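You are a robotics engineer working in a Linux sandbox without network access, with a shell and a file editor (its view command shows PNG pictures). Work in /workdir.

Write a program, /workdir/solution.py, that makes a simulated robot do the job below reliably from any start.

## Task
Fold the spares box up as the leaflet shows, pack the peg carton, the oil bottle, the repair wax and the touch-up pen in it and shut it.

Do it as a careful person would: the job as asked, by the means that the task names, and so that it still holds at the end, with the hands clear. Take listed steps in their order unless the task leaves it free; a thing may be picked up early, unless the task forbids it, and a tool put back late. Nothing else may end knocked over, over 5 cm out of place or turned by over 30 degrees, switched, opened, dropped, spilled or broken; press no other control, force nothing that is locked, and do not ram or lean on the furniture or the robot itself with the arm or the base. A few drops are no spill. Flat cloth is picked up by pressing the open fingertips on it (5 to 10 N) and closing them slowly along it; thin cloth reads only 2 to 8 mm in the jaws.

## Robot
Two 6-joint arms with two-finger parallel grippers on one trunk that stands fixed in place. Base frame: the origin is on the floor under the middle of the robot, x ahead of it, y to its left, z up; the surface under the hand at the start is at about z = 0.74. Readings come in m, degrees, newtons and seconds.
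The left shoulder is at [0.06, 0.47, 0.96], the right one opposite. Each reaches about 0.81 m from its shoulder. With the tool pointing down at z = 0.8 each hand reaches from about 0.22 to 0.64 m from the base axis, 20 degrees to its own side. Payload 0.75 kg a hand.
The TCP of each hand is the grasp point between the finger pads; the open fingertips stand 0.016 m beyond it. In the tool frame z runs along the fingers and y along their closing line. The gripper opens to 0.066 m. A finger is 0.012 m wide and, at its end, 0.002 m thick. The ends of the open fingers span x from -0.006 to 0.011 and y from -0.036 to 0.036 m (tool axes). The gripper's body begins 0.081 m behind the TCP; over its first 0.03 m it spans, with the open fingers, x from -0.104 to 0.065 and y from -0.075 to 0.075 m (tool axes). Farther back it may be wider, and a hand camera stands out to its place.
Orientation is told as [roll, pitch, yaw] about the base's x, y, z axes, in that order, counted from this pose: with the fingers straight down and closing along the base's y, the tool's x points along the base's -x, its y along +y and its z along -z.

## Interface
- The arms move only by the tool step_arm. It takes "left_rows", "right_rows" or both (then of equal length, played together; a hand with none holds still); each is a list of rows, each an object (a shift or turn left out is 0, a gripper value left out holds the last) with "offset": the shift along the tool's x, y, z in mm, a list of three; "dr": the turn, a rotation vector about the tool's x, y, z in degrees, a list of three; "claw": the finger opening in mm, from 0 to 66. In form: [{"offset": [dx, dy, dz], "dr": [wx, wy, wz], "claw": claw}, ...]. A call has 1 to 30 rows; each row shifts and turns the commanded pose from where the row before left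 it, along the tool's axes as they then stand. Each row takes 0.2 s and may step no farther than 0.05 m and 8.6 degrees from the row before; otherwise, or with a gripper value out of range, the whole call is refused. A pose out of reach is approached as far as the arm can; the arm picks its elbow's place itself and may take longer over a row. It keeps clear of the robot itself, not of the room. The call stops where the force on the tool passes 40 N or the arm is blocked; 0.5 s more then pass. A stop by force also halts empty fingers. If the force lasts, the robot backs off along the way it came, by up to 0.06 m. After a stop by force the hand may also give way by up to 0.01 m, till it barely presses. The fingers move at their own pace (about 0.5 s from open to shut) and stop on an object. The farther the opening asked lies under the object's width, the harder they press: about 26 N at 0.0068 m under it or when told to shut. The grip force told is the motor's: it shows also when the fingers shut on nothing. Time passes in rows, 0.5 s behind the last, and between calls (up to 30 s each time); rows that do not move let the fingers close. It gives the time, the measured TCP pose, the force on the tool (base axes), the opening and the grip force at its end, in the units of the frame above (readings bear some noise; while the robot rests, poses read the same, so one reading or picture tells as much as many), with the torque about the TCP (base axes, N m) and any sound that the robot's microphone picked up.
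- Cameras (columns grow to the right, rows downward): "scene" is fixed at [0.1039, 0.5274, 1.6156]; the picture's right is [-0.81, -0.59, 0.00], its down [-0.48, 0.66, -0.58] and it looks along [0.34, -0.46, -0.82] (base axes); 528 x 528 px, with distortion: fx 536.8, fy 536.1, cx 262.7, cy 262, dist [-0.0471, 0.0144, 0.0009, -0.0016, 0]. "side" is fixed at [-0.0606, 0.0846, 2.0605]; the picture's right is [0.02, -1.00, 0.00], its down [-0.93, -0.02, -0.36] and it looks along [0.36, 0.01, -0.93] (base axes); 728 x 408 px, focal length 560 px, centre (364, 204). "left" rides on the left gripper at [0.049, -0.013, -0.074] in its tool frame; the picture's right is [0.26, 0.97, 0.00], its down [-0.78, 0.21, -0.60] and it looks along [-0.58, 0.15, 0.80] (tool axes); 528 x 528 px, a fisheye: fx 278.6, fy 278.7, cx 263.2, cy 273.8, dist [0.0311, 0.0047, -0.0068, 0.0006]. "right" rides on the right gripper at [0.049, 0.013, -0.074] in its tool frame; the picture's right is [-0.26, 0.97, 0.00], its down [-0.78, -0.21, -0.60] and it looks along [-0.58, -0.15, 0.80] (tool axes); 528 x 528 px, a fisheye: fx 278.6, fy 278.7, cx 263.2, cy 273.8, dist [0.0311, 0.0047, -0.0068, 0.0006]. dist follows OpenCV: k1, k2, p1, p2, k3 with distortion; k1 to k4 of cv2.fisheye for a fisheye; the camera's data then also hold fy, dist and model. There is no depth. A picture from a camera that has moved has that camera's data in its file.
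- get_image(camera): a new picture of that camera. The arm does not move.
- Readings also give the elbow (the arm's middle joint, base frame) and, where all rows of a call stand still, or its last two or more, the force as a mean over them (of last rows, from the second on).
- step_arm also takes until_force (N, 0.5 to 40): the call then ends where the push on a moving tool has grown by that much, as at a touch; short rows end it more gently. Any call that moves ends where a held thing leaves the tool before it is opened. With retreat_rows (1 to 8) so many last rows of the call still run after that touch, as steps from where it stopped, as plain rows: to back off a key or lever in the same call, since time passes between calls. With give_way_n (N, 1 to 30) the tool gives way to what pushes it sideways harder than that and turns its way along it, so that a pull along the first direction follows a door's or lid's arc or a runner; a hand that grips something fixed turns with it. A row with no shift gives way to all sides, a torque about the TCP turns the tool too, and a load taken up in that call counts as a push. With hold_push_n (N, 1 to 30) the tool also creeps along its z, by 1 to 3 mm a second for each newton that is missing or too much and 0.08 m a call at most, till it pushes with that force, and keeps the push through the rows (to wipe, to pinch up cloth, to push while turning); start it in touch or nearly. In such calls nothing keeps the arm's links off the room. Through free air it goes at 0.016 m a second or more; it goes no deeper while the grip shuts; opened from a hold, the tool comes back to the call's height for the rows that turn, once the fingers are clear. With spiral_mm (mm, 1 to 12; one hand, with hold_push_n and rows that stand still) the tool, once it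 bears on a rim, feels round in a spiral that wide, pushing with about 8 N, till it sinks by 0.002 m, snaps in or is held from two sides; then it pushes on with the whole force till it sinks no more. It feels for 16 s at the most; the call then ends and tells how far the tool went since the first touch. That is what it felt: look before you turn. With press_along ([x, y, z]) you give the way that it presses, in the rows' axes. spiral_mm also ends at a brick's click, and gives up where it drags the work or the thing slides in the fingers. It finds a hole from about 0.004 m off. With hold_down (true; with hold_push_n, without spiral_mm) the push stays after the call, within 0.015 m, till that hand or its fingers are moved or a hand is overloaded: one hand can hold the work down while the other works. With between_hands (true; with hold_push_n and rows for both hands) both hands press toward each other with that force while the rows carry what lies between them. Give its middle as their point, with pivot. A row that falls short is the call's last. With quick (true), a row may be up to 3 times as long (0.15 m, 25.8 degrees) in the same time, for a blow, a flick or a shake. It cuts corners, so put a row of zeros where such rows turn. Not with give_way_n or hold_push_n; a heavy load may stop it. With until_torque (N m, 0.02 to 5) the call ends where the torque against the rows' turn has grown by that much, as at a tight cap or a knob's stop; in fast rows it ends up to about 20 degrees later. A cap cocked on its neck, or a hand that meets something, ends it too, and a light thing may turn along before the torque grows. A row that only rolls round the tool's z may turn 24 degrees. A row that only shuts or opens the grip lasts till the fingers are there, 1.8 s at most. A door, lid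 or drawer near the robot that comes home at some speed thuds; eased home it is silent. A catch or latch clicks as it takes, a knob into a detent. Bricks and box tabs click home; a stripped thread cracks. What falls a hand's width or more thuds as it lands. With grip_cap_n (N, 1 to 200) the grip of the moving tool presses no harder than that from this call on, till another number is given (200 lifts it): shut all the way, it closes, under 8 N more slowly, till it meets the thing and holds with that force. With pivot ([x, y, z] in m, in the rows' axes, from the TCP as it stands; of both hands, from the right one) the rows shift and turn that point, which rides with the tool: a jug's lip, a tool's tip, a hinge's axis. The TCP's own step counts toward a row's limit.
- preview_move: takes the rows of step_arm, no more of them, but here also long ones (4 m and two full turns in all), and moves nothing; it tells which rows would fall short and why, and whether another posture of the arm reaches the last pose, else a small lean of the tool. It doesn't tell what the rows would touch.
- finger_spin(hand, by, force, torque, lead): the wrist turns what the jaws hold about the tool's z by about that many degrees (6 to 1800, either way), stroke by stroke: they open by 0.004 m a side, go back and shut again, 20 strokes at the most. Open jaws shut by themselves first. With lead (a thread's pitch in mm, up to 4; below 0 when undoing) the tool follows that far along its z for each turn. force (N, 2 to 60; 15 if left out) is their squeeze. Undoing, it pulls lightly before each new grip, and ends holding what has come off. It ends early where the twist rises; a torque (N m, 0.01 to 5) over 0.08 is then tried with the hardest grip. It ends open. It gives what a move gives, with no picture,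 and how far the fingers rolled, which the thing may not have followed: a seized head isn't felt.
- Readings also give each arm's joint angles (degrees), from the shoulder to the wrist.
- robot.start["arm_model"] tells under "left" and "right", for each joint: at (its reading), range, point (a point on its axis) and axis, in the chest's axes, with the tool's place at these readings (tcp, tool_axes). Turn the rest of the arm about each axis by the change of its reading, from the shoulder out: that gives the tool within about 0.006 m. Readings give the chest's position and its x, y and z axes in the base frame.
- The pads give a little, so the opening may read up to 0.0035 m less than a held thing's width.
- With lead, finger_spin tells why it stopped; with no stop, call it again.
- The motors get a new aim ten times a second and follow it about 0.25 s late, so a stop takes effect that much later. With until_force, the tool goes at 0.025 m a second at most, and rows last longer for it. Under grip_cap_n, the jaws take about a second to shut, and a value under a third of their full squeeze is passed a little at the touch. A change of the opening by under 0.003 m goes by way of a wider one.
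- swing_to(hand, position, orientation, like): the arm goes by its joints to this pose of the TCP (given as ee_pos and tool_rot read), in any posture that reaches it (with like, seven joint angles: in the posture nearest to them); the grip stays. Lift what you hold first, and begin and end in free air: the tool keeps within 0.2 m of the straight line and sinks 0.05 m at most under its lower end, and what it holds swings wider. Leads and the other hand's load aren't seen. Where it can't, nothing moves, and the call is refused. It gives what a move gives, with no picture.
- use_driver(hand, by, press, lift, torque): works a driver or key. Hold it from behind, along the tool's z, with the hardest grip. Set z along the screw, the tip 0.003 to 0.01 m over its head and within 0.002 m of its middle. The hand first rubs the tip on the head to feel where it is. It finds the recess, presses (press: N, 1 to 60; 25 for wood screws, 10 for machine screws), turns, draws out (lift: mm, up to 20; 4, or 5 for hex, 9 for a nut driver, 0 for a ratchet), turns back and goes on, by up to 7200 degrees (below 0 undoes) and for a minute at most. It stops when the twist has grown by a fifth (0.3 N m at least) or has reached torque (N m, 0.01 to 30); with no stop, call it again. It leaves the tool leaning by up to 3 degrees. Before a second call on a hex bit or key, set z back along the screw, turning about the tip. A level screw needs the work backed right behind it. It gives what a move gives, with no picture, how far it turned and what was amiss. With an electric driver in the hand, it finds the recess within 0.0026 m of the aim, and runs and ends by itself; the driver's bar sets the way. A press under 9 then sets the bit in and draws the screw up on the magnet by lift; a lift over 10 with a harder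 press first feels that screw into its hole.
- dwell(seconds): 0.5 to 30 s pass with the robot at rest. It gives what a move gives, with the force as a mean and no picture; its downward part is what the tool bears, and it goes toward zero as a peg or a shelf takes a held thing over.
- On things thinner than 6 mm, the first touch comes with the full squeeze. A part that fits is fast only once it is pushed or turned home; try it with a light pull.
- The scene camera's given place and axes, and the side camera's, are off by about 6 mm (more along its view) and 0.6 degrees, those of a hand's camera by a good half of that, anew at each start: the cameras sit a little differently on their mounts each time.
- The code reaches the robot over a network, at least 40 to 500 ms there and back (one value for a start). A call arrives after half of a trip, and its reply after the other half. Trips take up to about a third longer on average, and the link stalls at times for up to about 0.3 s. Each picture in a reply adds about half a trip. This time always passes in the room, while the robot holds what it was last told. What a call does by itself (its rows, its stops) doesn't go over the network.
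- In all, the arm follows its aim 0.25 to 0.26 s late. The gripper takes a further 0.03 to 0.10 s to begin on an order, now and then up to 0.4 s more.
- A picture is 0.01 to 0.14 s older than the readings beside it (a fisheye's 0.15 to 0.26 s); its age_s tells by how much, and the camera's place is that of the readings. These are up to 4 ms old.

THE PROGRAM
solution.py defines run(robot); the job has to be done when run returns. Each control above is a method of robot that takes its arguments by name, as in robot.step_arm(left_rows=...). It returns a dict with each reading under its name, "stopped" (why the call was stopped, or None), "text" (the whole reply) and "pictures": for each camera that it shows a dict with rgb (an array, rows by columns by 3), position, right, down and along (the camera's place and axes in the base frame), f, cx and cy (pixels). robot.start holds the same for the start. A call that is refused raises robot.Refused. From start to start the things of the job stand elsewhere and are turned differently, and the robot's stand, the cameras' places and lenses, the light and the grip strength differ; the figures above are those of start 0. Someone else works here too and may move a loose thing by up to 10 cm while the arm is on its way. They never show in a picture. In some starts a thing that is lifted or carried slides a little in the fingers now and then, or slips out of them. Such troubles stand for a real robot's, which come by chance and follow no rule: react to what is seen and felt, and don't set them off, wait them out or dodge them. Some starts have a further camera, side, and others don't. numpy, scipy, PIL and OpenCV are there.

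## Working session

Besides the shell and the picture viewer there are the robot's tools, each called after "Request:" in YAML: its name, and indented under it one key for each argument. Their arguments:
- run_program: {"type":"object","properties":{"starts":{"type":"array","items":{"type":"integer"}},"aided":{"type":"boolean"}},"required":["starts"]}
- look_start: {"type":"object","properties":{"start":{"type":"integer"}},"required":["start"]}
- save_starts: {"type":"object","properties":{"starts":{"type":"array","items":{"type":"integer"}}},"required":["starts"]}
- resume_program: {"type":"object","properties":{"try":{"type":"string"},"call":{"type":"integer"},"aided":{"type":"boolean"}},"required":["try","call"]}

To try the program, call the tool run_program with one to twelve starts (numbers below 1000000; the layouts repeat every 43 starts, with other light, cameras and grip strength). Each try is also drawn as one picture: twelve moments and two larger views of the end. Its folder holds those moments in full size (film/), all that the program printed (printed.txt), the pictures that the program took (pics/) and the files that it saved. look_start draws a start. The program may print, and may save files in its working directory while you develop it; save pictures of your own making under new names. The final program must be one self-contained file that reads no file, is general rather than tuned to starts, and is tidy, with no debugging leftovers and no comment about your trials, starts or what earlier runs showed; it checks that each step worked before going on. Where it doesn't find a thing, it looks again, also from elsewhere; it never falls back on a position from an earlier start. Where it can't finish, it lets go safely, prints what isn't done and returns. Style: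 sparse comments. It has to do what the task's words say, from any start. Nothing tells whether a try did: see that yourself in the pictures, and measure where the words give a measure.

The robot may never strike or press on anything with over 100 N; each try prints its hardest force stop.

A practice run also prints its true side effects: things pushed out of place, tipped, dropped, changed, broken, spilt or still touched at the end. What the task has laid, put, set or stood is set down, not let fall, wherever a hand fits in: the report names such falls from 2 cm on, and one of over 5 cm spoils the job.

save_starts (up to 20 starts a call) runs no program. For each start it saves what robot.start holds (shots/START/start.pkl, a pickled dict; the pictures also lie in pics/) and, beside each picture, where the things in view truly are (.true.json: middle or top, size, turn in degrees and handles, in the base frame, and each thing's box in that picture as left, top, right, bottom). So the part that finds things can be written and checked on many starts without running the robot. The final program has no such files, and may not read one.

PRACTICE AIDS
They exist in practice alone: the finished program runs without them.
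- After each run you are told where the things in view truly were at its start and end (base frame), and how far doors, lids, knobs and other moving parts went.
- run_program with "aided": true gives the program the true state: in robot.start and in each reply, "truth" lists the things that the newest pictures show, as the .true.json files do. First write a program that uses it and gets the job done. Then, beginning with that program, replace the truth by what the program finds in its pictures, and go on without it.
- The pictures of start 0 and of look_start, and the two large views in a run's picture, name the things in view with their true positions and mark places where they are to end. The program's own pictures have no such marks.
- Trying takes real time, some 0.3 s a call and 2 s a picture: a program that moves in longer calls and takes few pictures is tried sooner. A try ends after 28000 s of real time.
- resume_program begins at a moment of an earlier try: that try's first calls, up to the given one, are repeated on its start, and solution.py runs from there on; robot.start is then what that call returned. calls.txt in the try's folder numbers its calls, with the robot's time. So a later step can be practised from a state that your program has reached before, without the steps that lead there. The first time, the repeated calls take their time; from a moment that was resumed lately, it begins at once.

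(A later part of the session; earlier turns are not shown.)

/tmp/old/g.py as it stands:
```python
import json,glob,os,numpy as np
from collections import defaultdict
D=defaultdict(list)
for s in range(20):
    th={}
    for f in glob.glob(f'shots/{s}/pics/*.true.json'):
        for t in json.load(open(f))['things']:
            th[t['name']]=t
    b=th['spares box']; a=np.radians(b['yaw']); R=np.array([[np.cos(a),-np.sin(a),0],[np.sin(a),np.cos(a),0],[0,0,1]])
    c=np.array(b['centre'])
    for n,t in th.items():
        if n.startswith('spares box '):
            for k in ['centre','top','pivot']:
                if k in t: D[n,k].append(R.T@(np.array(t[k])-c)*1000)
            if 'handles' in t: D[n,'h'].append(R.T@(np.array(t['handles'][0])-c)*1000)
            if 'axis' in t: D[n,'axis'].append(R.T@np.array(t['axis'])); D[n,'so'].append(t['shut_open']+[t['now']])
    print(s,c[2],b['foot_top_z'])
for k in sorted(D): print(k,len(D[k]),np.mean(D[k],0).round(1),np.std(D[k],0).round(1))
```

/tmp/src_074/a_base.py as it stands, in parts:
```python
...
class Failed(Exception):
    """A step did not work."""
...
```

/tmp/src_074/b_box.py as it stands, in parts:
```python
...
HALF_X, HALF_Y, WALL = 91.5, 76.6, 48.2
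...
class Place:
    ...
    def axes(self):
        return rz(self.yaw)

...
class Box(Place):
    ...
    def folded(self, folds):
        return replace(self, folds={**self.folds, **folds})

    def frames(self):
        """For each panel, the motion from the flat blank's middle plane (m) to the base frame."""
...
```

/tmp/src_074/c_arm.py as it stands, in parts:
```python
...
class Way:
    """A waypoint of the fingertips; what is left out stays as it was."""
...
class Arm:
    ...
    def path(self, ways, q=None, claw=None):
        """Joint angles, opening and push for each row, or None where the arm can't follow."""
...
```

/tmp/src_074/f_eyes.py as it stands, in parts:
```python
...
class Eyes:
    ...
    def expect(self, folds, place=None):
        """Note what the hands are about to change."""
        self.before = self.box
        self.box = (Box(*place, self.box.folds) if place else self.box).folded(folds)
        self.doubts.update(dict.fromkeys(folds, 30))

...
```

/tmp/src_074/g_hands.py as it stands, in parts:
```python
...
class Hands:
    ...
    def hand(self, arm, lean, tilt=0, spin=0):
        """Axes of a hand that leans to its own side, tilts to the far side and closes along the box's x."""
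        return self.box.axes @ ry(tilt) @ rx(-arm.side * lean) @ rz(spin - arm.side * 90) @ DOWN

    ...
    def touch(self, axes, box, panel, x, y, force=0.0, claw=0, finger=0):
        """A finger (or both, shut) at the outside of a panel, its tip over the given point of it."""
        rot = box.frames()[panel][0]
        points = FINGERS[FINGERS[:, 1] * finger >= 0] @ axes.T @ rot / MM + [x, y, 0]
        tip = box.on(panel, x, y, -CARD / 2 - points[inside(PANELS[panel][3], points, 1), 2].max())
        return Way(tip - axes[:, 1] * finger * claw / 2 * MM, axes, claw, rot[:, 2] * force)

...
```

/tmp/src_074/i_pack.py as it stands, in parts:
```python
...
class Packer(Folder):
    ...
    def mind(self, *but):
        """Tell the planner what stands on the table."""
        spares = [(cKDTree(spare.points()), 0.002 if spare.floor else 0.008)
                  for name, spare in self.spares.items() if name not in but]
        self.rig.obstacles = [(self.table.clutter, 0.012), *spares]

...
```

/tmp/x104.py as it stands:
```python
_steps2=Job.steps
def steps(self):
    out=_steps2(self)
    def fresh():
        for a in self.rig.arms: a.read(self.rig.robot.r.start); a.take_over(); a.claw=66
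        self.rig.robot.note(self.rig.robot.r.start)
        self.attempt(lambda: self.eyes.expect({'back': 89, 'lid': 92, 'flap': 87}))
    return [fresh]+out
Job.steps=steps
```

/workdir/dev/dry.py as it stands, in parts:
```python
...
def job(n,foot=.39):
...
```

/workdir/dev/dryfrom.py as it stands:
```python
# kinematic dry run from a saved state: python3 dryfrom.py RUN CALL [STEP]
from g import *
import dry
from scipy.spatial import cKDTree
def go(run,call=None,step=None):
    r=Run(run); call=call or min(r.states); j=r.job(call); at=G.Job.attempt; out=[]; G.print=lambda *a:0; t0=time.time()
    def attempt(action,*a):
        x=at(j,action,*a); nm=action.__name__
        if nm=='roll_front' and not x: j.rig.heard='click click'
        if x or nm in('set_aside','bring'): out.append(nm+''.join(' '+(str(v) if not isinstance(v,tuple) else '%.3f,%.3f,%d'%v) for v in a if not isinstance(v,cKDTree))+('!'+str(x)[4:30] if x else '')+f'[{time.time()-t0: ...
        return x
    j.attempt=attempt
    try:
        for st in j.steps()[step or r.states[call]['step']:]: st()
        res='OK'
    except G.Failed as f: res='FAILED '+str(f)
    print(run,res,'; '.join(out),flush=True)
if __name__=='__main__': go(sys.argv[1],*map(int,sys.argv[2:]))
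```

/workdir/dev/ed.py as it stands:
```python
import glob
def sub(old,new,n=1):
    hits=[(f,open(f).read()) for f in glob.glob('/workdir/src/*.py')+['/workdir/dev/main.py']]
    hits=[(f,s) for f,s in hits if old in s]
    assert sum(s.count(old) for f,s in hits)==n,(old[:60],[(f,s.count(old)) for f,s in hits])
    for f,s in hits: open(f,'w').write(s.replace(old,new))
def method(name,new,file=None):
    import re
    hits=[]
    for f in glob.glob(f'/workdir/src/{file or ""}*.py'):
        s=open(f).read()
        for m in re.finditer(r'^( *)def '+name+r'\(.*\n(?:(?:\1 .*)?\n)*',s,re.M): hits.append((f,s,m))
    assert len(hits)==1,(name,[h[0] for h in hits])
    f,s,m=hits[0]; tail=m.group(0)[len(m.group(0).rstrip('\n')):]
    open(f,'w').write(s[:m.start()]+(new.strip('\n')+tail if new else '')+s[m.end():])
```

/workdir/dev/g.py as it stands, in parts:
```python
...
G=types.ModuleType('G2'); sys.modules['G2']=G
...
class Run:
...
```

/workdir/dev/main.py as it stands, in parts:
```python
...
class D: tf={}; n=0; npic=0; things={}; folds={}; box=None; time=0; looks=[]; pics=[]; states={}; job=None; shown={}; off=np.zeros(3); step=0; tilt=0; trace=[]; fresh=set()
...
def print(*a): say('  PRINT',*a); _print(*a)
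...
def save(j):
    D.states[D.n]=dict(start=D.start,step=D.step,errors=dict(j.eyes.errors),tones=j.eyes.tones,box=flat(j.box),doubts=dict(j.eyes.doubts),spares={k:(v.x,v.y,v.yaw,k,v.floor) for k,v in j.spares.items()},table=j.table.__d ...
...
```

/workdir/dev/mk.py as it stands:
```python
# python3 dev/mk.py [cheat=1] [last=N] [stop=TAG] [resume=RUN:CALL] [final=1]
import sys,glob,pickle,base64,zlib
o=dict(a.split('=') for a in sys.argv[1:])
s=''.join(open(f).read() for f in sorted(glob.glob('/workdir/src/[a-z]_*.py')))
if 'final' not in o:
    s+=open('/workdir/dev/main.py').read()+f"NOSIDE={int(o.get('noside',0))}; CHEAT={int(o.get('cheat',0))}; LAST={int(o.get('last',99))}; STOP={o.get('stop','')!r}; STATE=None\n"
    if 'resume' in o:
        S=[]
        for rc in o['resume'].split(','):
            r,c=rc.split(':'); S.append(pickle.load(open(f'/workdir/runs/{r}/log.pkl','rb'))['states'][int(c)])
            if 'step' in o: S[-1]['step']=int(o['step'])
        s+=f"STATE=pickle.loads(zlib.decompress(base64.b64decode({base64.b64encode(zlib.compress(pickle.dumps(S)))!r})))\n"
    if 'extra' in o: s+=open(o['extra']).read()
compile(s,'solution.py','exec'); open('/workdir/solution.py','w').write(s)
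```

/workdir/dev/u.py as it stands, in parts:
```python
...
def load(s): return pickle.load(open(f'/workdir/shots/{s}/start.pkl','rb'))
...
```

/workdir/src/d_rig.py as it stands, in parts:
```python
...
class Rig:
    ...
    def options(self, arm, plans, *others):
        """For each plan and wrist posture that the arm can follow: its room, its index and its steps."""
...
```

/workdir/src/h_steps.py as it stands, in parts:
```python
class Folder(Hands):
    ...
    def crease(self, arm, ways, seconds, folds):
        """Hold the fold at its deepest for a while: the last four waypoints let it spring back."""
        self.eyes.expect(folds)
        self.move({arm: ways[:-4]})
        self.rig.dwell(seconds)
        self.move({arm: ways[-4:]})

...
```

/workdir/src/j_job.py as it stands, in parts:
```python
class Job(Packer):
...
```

```bash
cd /workdir/dev && export OMP_NUM_THREADS=1 OPENBLAS_NUM_THREADS=1 && python3 - <<'E'
from ed import sub, method
sub('[(0, HALF_Y - 5.5)], 10','[(0, HALF_Y - 4)], 10')
E
cat > /tmp/t2.py <<'E'
import sys; sys.path.insert(0,'/workdir/dev')
from g import *
import dry
r=Run('075_start104')
j=r.job(671); j.spares={}; j.mind(); R=j.right
for place in ((.392,-.081,16),(.385,-.042,18)):
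 for rest in ((30,37),(50,50)):
  j.eyes.box=G.Box(*place,{**j.box.folds,'back':rest[0],'lid':rest[1],'flap':72})
  for along in (-135,-145,-160):
    out=[]
    for lean in (65,55,45):
      res=[]
      for back in np.linspace(rest[0],90,4):
        box=j.box.folded({'back':back}); axes=j.hand(R,np.interp(back+rest[1],(70,160),(lean+10,lean-20)),0)
        w=j.touch(axes,box,'lid',0,along,2)
        o=list(j.rig.options(R,[[w]]))
        pts=j.rig.skins[R,0]@axes.T+w.at; rot,sh=box.frames()['lid']; loc=(pts-sh)@rot*1e3
        m=(abs(loc[:,0])<88)&(loc[:,1]>-267)&(loc[:,1]<along-25)
        res.append(f"{max([x[0] for x in o],default=-.099)*1e3:.0f}/{-loc[m,2].max()-1.5:.0f}")
      out.append(f'{lean}: '+' '.join(res))
    print(place,rest,along,' | '.join(out))
E
python3 /tmp/t2.py
```

```text
(0.392, -0.081, 16) (30, 37) -135 65: -99/13 16/20 20/32 20/53 | 55: 8/9 20/15 20/21 20/34 | 45: 20/3 20/11 20/17 20/22
(0.392, -0.081, 16) (30, 37) -145 65: -1/13 20/20 20/32 20/53 | 55: 17/9 20/15 20/21 20/34 | 45: 20/3 20/11 20/17 20/22
(0.392, -0.081, 16) (30, 37) -160 65: 13/13 20/20 20/32 20/53 | 55: 20/9 20/15 20/21 20/34 | 45: 20/3 20/11 20/17 20/22
(0.392, -0.081, 16) (50, 50) -135 65: 20/24 20/34 20/53 20/127 | 55: 20/19 20/22 20/34 20/52 | 45: 20/15 20/19 20/22 20/33
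(0.392, -0.081, 16) (50, 50) -145 65: 20/24 20/34 20/53 20/127 | 55: 20/19 20/22 20/34 20/52 | 45: 20/15 20/19 20/22 20/33
(0.392, -0.081, 16) (50, 50) -160 65: 20/24 20/34 20/53 20/127 | 55: 20/19 20/22 20/34 20/52 | 45: 20/15 20/19 20/22 20/33
(0.385, -0.042, 18) (30, 37) -135 65: -99/13 16/20 20/32 20/53 | 55: 8/9 20/15 20/21 20/34 | 45: 20/3 20/11 20/17 20/22
(0.385, -0.042, 18) (30, 37) -145 65: -1/13 20/20 20/32 20/53 | 55: 17/9 20/15 20/21 20/34 | 45: 20/3 20/11 20/17 20/22
(0.385, -0.042, 18) (30, 37) -160 65: 13/13 20/20 20/32 20/53 | 55: 20/9 20/15 20/21 20/34 | 45: 20/3 20/11 20/17 20/22
(0.385, -0.042, 18) (50, 50) -135 65: 20/24 20/34 20/53 20/127 | 55: 20/19 20/22 20/34 20/52 | 45: 20/15 20/19 20/22 20/33
(0.385, -0.042, 18) (50, 50) -145 65: 20/24 20/34 20/53 20/127 | 55: 20/19 20/22 20/34 20/52 | 45: 20/15 20/19 20/22 20/33
(0.385, -0.042, 18) (50, 50) -160 65: 20/24 20/34 20/53 20/127 | 55: 20/19 20/22 20/34 20/52 | 45: 20/15 20/19 20/22 20/33
```

```bash
cd /workdir/dev && python3 - <<'E'
from ed import sub, method
sub('''            rest = self.box.folds['back'], self.box.folds['lid']
            for lean, tilt in itertools.product((55, 45), (0, -12)):
                def at(back, lid, force):
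                    axes = self.hand(R, np.interp(back + lid, (70, 160), (lean + 10, lean - 20)), tilt)
                    return self.touch(axes, self.box.folded({'back': back, 'lid': lid}), 'lid', 0, -235, force)
                stages = [*np.linspace(rest, (90, max(rest[1], 36)), 7)[1:],
                          *np.linspace((90, max(rest[1], 42)), (90, 60), 4)]
                first = at(*rest, 0.5)
                yield [Way(first.at - 0.035 * self.box.axes[:, 1], first.axes, 0), first,
                       *[at(*stage, 2.5) for stage in stages],
                       *[replace(at(90, lid, 3), rows=2) for lid in range(66, 91, 6)], replace(at(90, 90, 12), rows=4)]
''','''            bent = self.box.folds['lid']
            # A lid that has been bent already folds ahead of the back wall unless it is pushed near its crease.
            low = -138 if 15 < bent < 60 else -235
            rest = self.box.folds['back'], bent, low
            for lean, tilt in itertools.product((55, 45), (0, -12)):
                def at(force, back, lid, along=-235):
                    axes = self.hand(R, np.interp(back + lid, (70, 160), (lean + 10, lean - 20)), tilt)
                    return self.touch(axes, self.box.folded({'back': back, 'lid': lid}), 'lid', 0, along, force)
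                stages = [*np.linspace(rest, (90, max(bent, 36), low), 7)[1:],
                          *np.linspace((90, max(bent, 42), low), (90, 60, -235), 4)]
                first = at(0.5, *rest)
                yield [Way(first.at - 0.035 * self.box.axes[:, 1], first.axes, 0), first,
                       *[at(2.5, *stage) for stage in stages],
                       *[replace(at(3, 90, lid), rows=2) for lid in range(66, 91, 6)], replace(at(12, 90, 90), rows=4)]
''')
sub('''self.eyes.expect({'back': 35, 'lid': self.box.folds['lid'] * 0.4})''','''self.eyes.expect({'back': 30, 'lid': self.box.folds['lid'] * 0.75})''')
E
cd /workdir; cat >> /tmp/x104.py <<'E'
_att2=Job.attempt
def attempt(self,action,*a):
    r=_att2(self,action,*a)
    if action.__name__=='shut' or D.n>790: raise Failed('dev stop')
    return r
Job.attempt=attempt
Job.withdraw=lambda s:0
E
python3 dev/mk.py resume=075_start104:671 step=8 extra=/tmp/x104.py; ls runs/076_start104/pics | grep png | head -12; python3 - <<'E'
from PIL import Image
import glob,os
f=sorted(glob.glob('/workdir/runs/076_start104/pics/*.png'),key=lambda f:int(os.path.basename(f).split('_')[0]))
import pickle
n=len(pickle.load(open('/workdir/runs/076_start104/log.pkl','rb'))['pics']); f=f[-n:][4:7]; print(f)
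im=Image.new('RGB',(1584,528))
for i,x in enumerate(f): im.paste(Image.open(x),(528*i,0))
im.save('/tmp/a.png')
E
```

```text
1004_left.png
1005_right.png
1006_scene.png
1011_left.png
1012_right.png
1013_scene.png
1018_left.png
1019_right.png
1020_scene.png
1025_left.png
1026_right.png
1027_scene.png
['/workdir/runs/076_start104/pics/783_left.png', '/workdir/runs/076_start104/pics/784_right.png', '/workdir/runs/076_start104/pics/785_scene.png']
```

Request:
resume_program:
  try: "074_start104"
  call: 699
  aided: true

```text
start 104: the program ran to its end; ended at 1528 s after 59 calls; force stops 0; side effects: none; picture: runs/077_start104/film.png
truly, at the start (base frame, m): spares box middle [0.313, -0.157, 0.741], turned 166.0 degrees; peg carton middle [0.36, 0.116, 0.753], turned -160.0 degrees; spares box inside top [0.312, -0.159, 0.743], turned 166.0 degrees; oil bottle middle [0.447, 0.19, 0.753], turned 175.0 degrees; repair wax middle [0.271, 0.135, 0.751], turned -76.0 degrees; touch-up pen middle [0.505, 0.08, 0.748], turned 84.0 degrees; screw-in leg middle [0.35, 0.312, 0.789], turned -90.0 degrees; spares box front wall middle [0.337, -0.059, 0.741], turned to -0.0 degrees (shut 90.0, open 0.0); screw-in leg middle [0.35, 0.225, 0.789], turned -90.0 degrees; spares box wall top middle [0.343, -0.032, 0.741], turned to -0.0 degrees (shut 90.0, open 0.0); spares box inner wall middle [0.35, -0.006, 0.741], turned to -0.0 degrees (shut 90.0, open 0.0); orange locking pin middle [0.44, 0.265, 0.759], turned -90.0 degrees; orange locking pin middle [0.44, 0.315, 0.759], turned -90.0 degrees; orange locking pin middle [0.49, 0.265, 0.759], turned -90.0 degrees; orange locking pin middle [0.49, 0.315, 0.759], turned -90.0 degrees;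 spares box left front ear middle [0.449, -0.085, 0.741], turned to -0.0 degrees (shut 90.0, open 0.0)
truly, at the end (base frame, m): spares box wall top middle [0.361, 0.019, 0.79], turned to 80.4 degrees (shut 90.0, open 0.0); spares box front wall middle [0.36, 0.022, 0.766], turned to 89.5 degrees (shut 90.0, open 0.0); spares box inner wall middle [0.362, 0.016, 0.767], turned to 98.7 degrees (shut 90.0, open 0.0); spares box back wall middle [0.407, -0.125, 0.766], turned to 87.6 degrees (shut 90.0, open 0.0); screw-in leg middle [0.35, 0.225, 0.789], turned -90.0 degrees; spares box lid flap middle [0.363, 0.011, 0.764], turned to 84.9 degrees (shut 90.0, open 0.0); screw-in leg middle [0.26, 0.225, 0.789], turned -90.0 degrees; spares box lid middle [0.385, -0.058, 0.786], turned to 94.9 degrees (shut 90.0, open 0.0); spares box right lid wing middle [0.302, -0.082, 0.768], turned to 91.6 degrees (shut 90.0, open 0.0); spares box right side middle [0.296, -0.079, 0.766], turned to 89.7 degrees (shut 90.0, open 0.0); spares box left lid wing middle [0.467, -0.029, 0.768], turned to 92.1 degrees (shut 90.0, open 0.0); spares box left side middle [0.47, -0.023, 0.766], turned to 90.4 degrees (shut 90.0, open 0.0); screw-in leg middle [0.35, 0.312, 0.789], turned -90.0 degrees; orange locking pin middle [0.44, 0.265, 0.759], turned -90.0 degrees; screw-in leg middle [0.26, 0.312, 0.789], turned -90.0 degrees; orange locking pin middle [0.49, 0.265, 0.759], turned -90.0 degrees
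truly, parts that move: spares box front wall turns from 90 (shut) to 0 (open) degrees: -0 at the start, -0 to 90.5 on the way, 89.5 at the end; spares box wall top turns from 90 (shut) to 0 (open) degrees: -0 at the start, -0 to 80.4 on the way, 80.4 at the end; spares box inner wall turns from 90 (shut) to 0 (open) degrees: -0 at the start, -0 to 98.8 on the way, 98.7 at the end; spares box left front ear turns from 90 (shut) to 0 (open) degrees: -0 at the start, -0 to -0 on the way, -0 at the end; spares box lid turns from 90 (shut) to 0 (open) degrees: 49.6 at the start, 24 to 95.1 on the way, 94.9 at the end; spares box lid flap turns from 90 (shut) to 0 (open) degrees: 37 at the start, 37 to 132 on the way, 84.9 at the end; spares box right lid wing turns from 90 (shut) to 0 (open) degrees: 92.4 at the start, 91.6 to 92.4 on the way, 91.6 at the end; spares box left lid wing turns from 90 (shut) to 0 (open) degrees: 92.9 at the start, 92.1 to 92.9 on the way, 92.1 at the end
Stopped: dev stop. Not done: shut lid
```

```bash
cd /workdir; head -40 runs/077_start104/dev.txt | cut -c1-160; awk '/^shut/{f=1} f' runs/077_start104/trace.txt | head -20 | cut -c1-170
```

```text
<lambda>
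    #678 t1418 p3 B386,-41,18 d-0.4,-1.5,-0.0 a0.72 rim90/80 inner90/99 back52/51 lid49/50 flap37/37 nbe94/88
== shut_lid cpu8
renew_flap
    #699 t1475 p7 B384,-42,18 d-0.8,-0.7,0.3 a0.81 back18/-0? lid37/39 flap73/72 fbe93/92? nbe91/88?
shut
    #730 t1527 p11 B386,-46,18 d-0.0,-0.7,-0.2 a0.78 back89/88 lid89/95 flap70/85 fbe94/90 nbe84/90 nw105/92
      peg8,22/8,19,16,-1 oil-51,3/-48,6,16,2 rep2,-48/2,-42,14,-29 tou54,-1/55,0,11,0
  PRINT Stopped: dev stop. Not done: shut lid
END t1527 cpu17 front90 rim80 inner99 ffe90 back88 fbe90 fs90 lid95 fw92 ns90 nfe90 nbe90 flap85 nw92
shut
#701 t1482 L-12,148,131 aim-10,150,125 w66.0 F1,-1,0|R-10,-150,219 aim-10,-151,215 w66.0 F2,1,0|B385,-41,17,0 
#703 t1484 L-43,97,130 aim-41,99,126 w0.0 F1,0,0|R-10,-150,219 aim-10,-151,215 w66.0 F1,1,0|B385,-41,17,0 
swing 1.7s 54,17,0,111,32,-20,-52 -> 55,17,0,111,31,-20,-52
#704 t1486 L48,42,225 aim49,41,228 w0.0 F0,0,1|R-10,-150,219 aim-10,-151,215 w66.0 F1,1,0|B385,-41,17,0 
#706 t1488 L-6,74,75 aim-3,68,85 w0.0 F0,1,1|R-10,-150,219 aim-10,-151,215 w66.0 F1,0,0|B385,-41,17,0 
#707 t1491 L0,72,53 aim-3,71,55 w0.0 F0,1,13|R-13,-148,219 aim-13,-148,215 w66.0 F0,0,0|B386,-43,18,0 
#710 t1495 L0,73,53 aim-3,71,55 w0.0 F0,2,13|R0,-172,24 aim-2,-174,22 w0.0 F2,0,0|B386,-43,18,0 back16
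#711 t1500 L-1,73,53 aim-4,71,55 w0.0 F0,2,15|R-5,20,104 aim0,17,106 w0.0 F-1,-2,-2|B386,-43,17,0 back84 lid68
#712 t1502 L1,94,83 aim1,89,90 w0.0 F0,0,0|R-4,20,105 aim0,17,106 w0.0 F-1,-1,-1|B386,-43,18,0 
#713 t1504 L1,94,83 aim1,89,90 w0.0 F-1,-1,-1|R-3,25,94 aim0,23,96 w0.0 F0,0,1|B386,-43,18,0 lid72
#714 t1506 L-3,60,72 aim0,56,82 w0.0 F-1,1,-1|R-3,25,95 aim0,23,96 w0.0 F0,-1,1|B386,-43,18,0 flap103
#715 t1507 L-4,64,58 aim0,60,67 w0.0 F-1,0,-1|R-4,29,83 aim-1,28,86 w0.0 F0,0,0|B387,-44,18,0 lid77 flap101
#716 t1509 L-3,68,57 aim0,66,64 w0.0 F0,-1,0|R-3,31,72 aim0,31,75 w0.0 F0,0,0|B387,-44,18,0 lid83 flap92
#717 t1511 L0,129,85 aim0,126,90 w0.0 F1,0,0|R-3,31,72 aim0,31,75 w0.0 F1,0,-1|B387,-44,18,0 
#718 t1513 L0,129,85 aim0,126,90 w0.0 F0,0,0|R-2,33,61 aim0,33,64 w0.0 F0,0,-1|B387,-44,18,0 lid88 flap90
#719 t1516 L1,130,85 aim2,126,90 w0.0 F0,0,0|R-1,33,47 aim1,35,54 w0.0 F0,3,7|B386,-45,18,0 lid95 flap85
#720 t1518 L1,130,85 aim2,126,90 w0.0 F0,0,0|R0,32,76 aim-1,33,75 w0.0 F2,1,0|B386,-45,18,0 
#722 t1520 L57,105,195 aim56,103,200 w65.4 F1,0,-1|R0,32,76 aim-1,33,75 w0.0 F2,4,0|B386,-45,18,0 
swing 1.7s 52,11,0,122,31,20,-52 -> 52,12,0,122,31,20,-52
```

View /tmp/a.png

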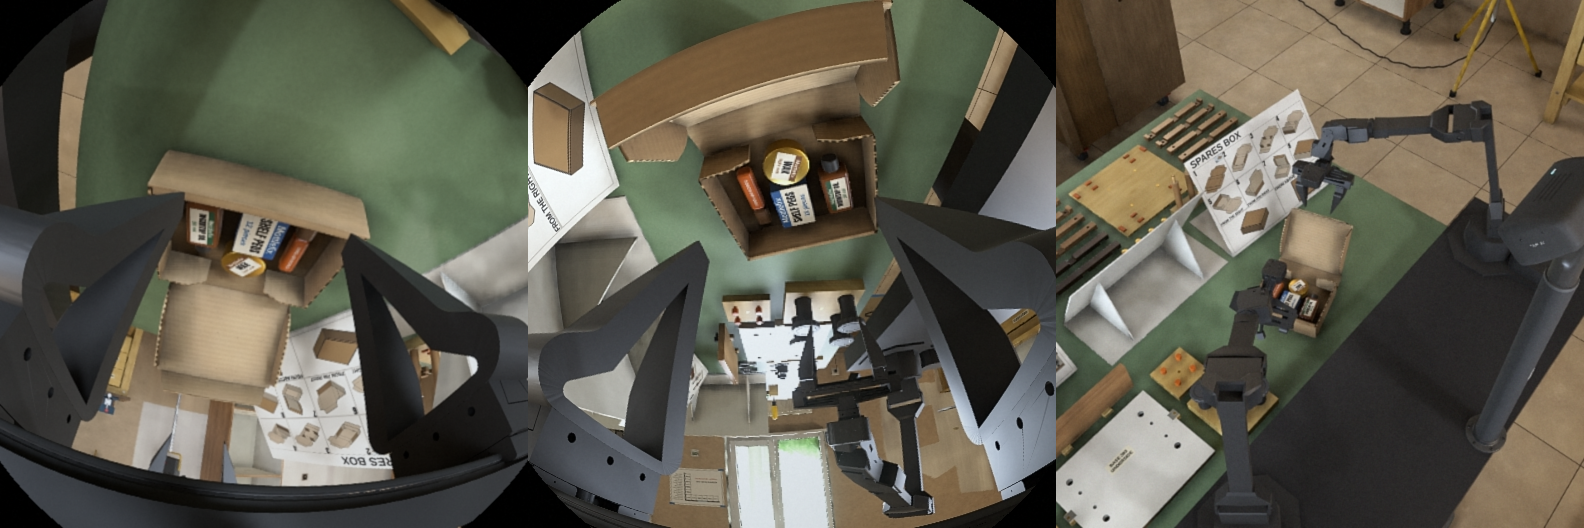

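```bash
cd /workdir && python3 dev/mk.py final=1 && python3 dev/lint.py && cp solution.py dev/final_078.py && rm -rf /tmp/src_078 && cp -r src /tmp/src_078 && diff dev/final_074.py solution.py; cd dev && OMP_NUM_THREADS=1 python3 dryfrom.py 075_start104
```

```text
once ['run']
attrs never read set()
correct {'self'}
touch {'self'}
grasp {'self'}
1854 lines; >120: 0 max 120
3 blanks []
no gap [194]
546a547,548
>             if arm.pose()[0][2] < arm.aim()[0][2] - 0.01:
>                 raise Failed(f'the {arm.name} hand has slid off')
1342c1344
<         self.press(self.left, self.holds(self.left, [(0, HALF_Y - 5)], 22, (20, 12, 28, 36), height=WALL + 3))
---
>         self.press(self.left, self.holds(self.left, [(0, HALF_Y - 3.5)], 22, (20, 12, 28, 36), height=WALL + 3))
1372a1375,1377
>     def rim_holds(self):
>         return self.holds(self.left, [(0, HALF_Y - 4)], 10, (48, 40), height=WALL + 3)
> 
1382c1387
<     def bend(self, name):
---
>     def bend(self, name, holds=None):
1388c1393
<             rest, back = self.box.folds[name], self.box.folds['back']
---
>             rest, back, lid = (self.box.folds[panel] for panel in (name, 'back', 'lid'))
1391,1392c1396,1398
<                     dip = 0 if s else np.interp(angle, (55, top), (0, back - 17))
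<                     box = self.box.folded({name: angle, 'back': back - dip})
---
>                     dip = {} if s else {'back': np.interp(angle, (55, top), (back, 17)),
>                                         'lid': np.interp(angle, (rest, 100), (lid, 0))}
>                     box = self.box.folded({name: angle, **dip})
1397c1403,1408
<         self.crease(self.right, self.work(self.right, plans, self.wall_holds), 4, {name: 78})
---
>         self.crease(self.right, self.work(self.right, plans, holds or self.wall_holds), 4, {name: 78})
> 
>     def renew_flap(self):
>         """Fold the flap anew if it has missed the box and was flattened. That bends the lid back open, too."""
>         self.bend('flap', self.rim_holds)
>         self.eyes.expect({'back': 30, 'lid': self.box.folds['lid'] * 0.75})
1419c1430,1433
<             rest = self.box.folds['back'], self.box.folds['lid']
---
>             bent = self.box.folds['lid']
>             # A lid that has been bent already folds ahead of the back wall unless it is pushed near its crease.
>             low = -138 if 15 < bent < 60 else -235
>             rest = self.box.folds['back'], bent, low
1421c1435
<                 def at(back, lid, force):
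---
>                 def at(force, back, lid, along=-235):
1423,1426c1437,1440
<                     return self.touch(axes, self.box.folded({'back': back, 'lid': lid}), 'lid', 0, -235, force)
<                 stages = [*np.linspace(rest, (90, max(rest[1], 36)), 7)[1:],
<                           *np.linspace((90, max(rest[1], 42)), (90, 60), 4)]
<                 first = at(*rest, 0.5)
---
>                     return self.touch(axes, self.box.folded({'back': back, 'lid': lid}), 'lid', 0, along, force)
>                 stages = [*np.linspace(rest, (90, max(bent, 36), low), 7)[1:],
>                           *np.linspace((90, max(bent, 42), low), (90, 60, -235), 4)]
>                 first = at(0.5, *rest)
1428,1429c1442,1443
<                        *[at(*stage, 2.5) for stage in stages],
<                        *[replace(at(90, lid, 3), rows=2) for lid in range(66, 91, 6)], replace(at(90, 90, 12), rows=4)]
---
>                        *[at(2.5, *stage) for stage in stages],
>                        *[replace(at(3, 90, lid), rows=2) for lid in range(66, 91, 6)], replace(at(12, 90, 90), rows=4)]
1433c1447
<         ways = self.work(R, plans, partial(self.holds, L, [(0, HALF_Y - 4)], 10, (48, 40), height=WALL + 3))
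---
>         ways = self.work(R, plans, self.rim_holds)
1766,1767c1780,1782
<             if self.box.folds['front'] > 80:
<                 self.attempt(self.press_front)
---
>             for _ in range(2):
>                 if self.box.folds['front'] <= 80 or not self.attempt(self.press_front):
>                     break
1807,1808c1822,1827
<         if not self.ensure(self.is_shut, self.last_places, self.shut, tries=4):
<             raise Failed('the lid does not stay shut')
---
>         for _ in range(5):
>             if self.box.folds['back'] + self.box.folds['lid'] < 130:
>                 self.fold('flap', 45, self.last_places, self.renew_flap)
>             if self.ensure(self.is_shut, self.last_places, self.shut, tries=1):
>                 return
>         raise Failed('the lid does not stay shut')
075_start104 OK bring 0.398,-0.140,0[0]; bring 0.370,-0.135,-6[4]; bring 0.370,-0.100,-3[15]; bring 0.390,-0.080,18[18]
```

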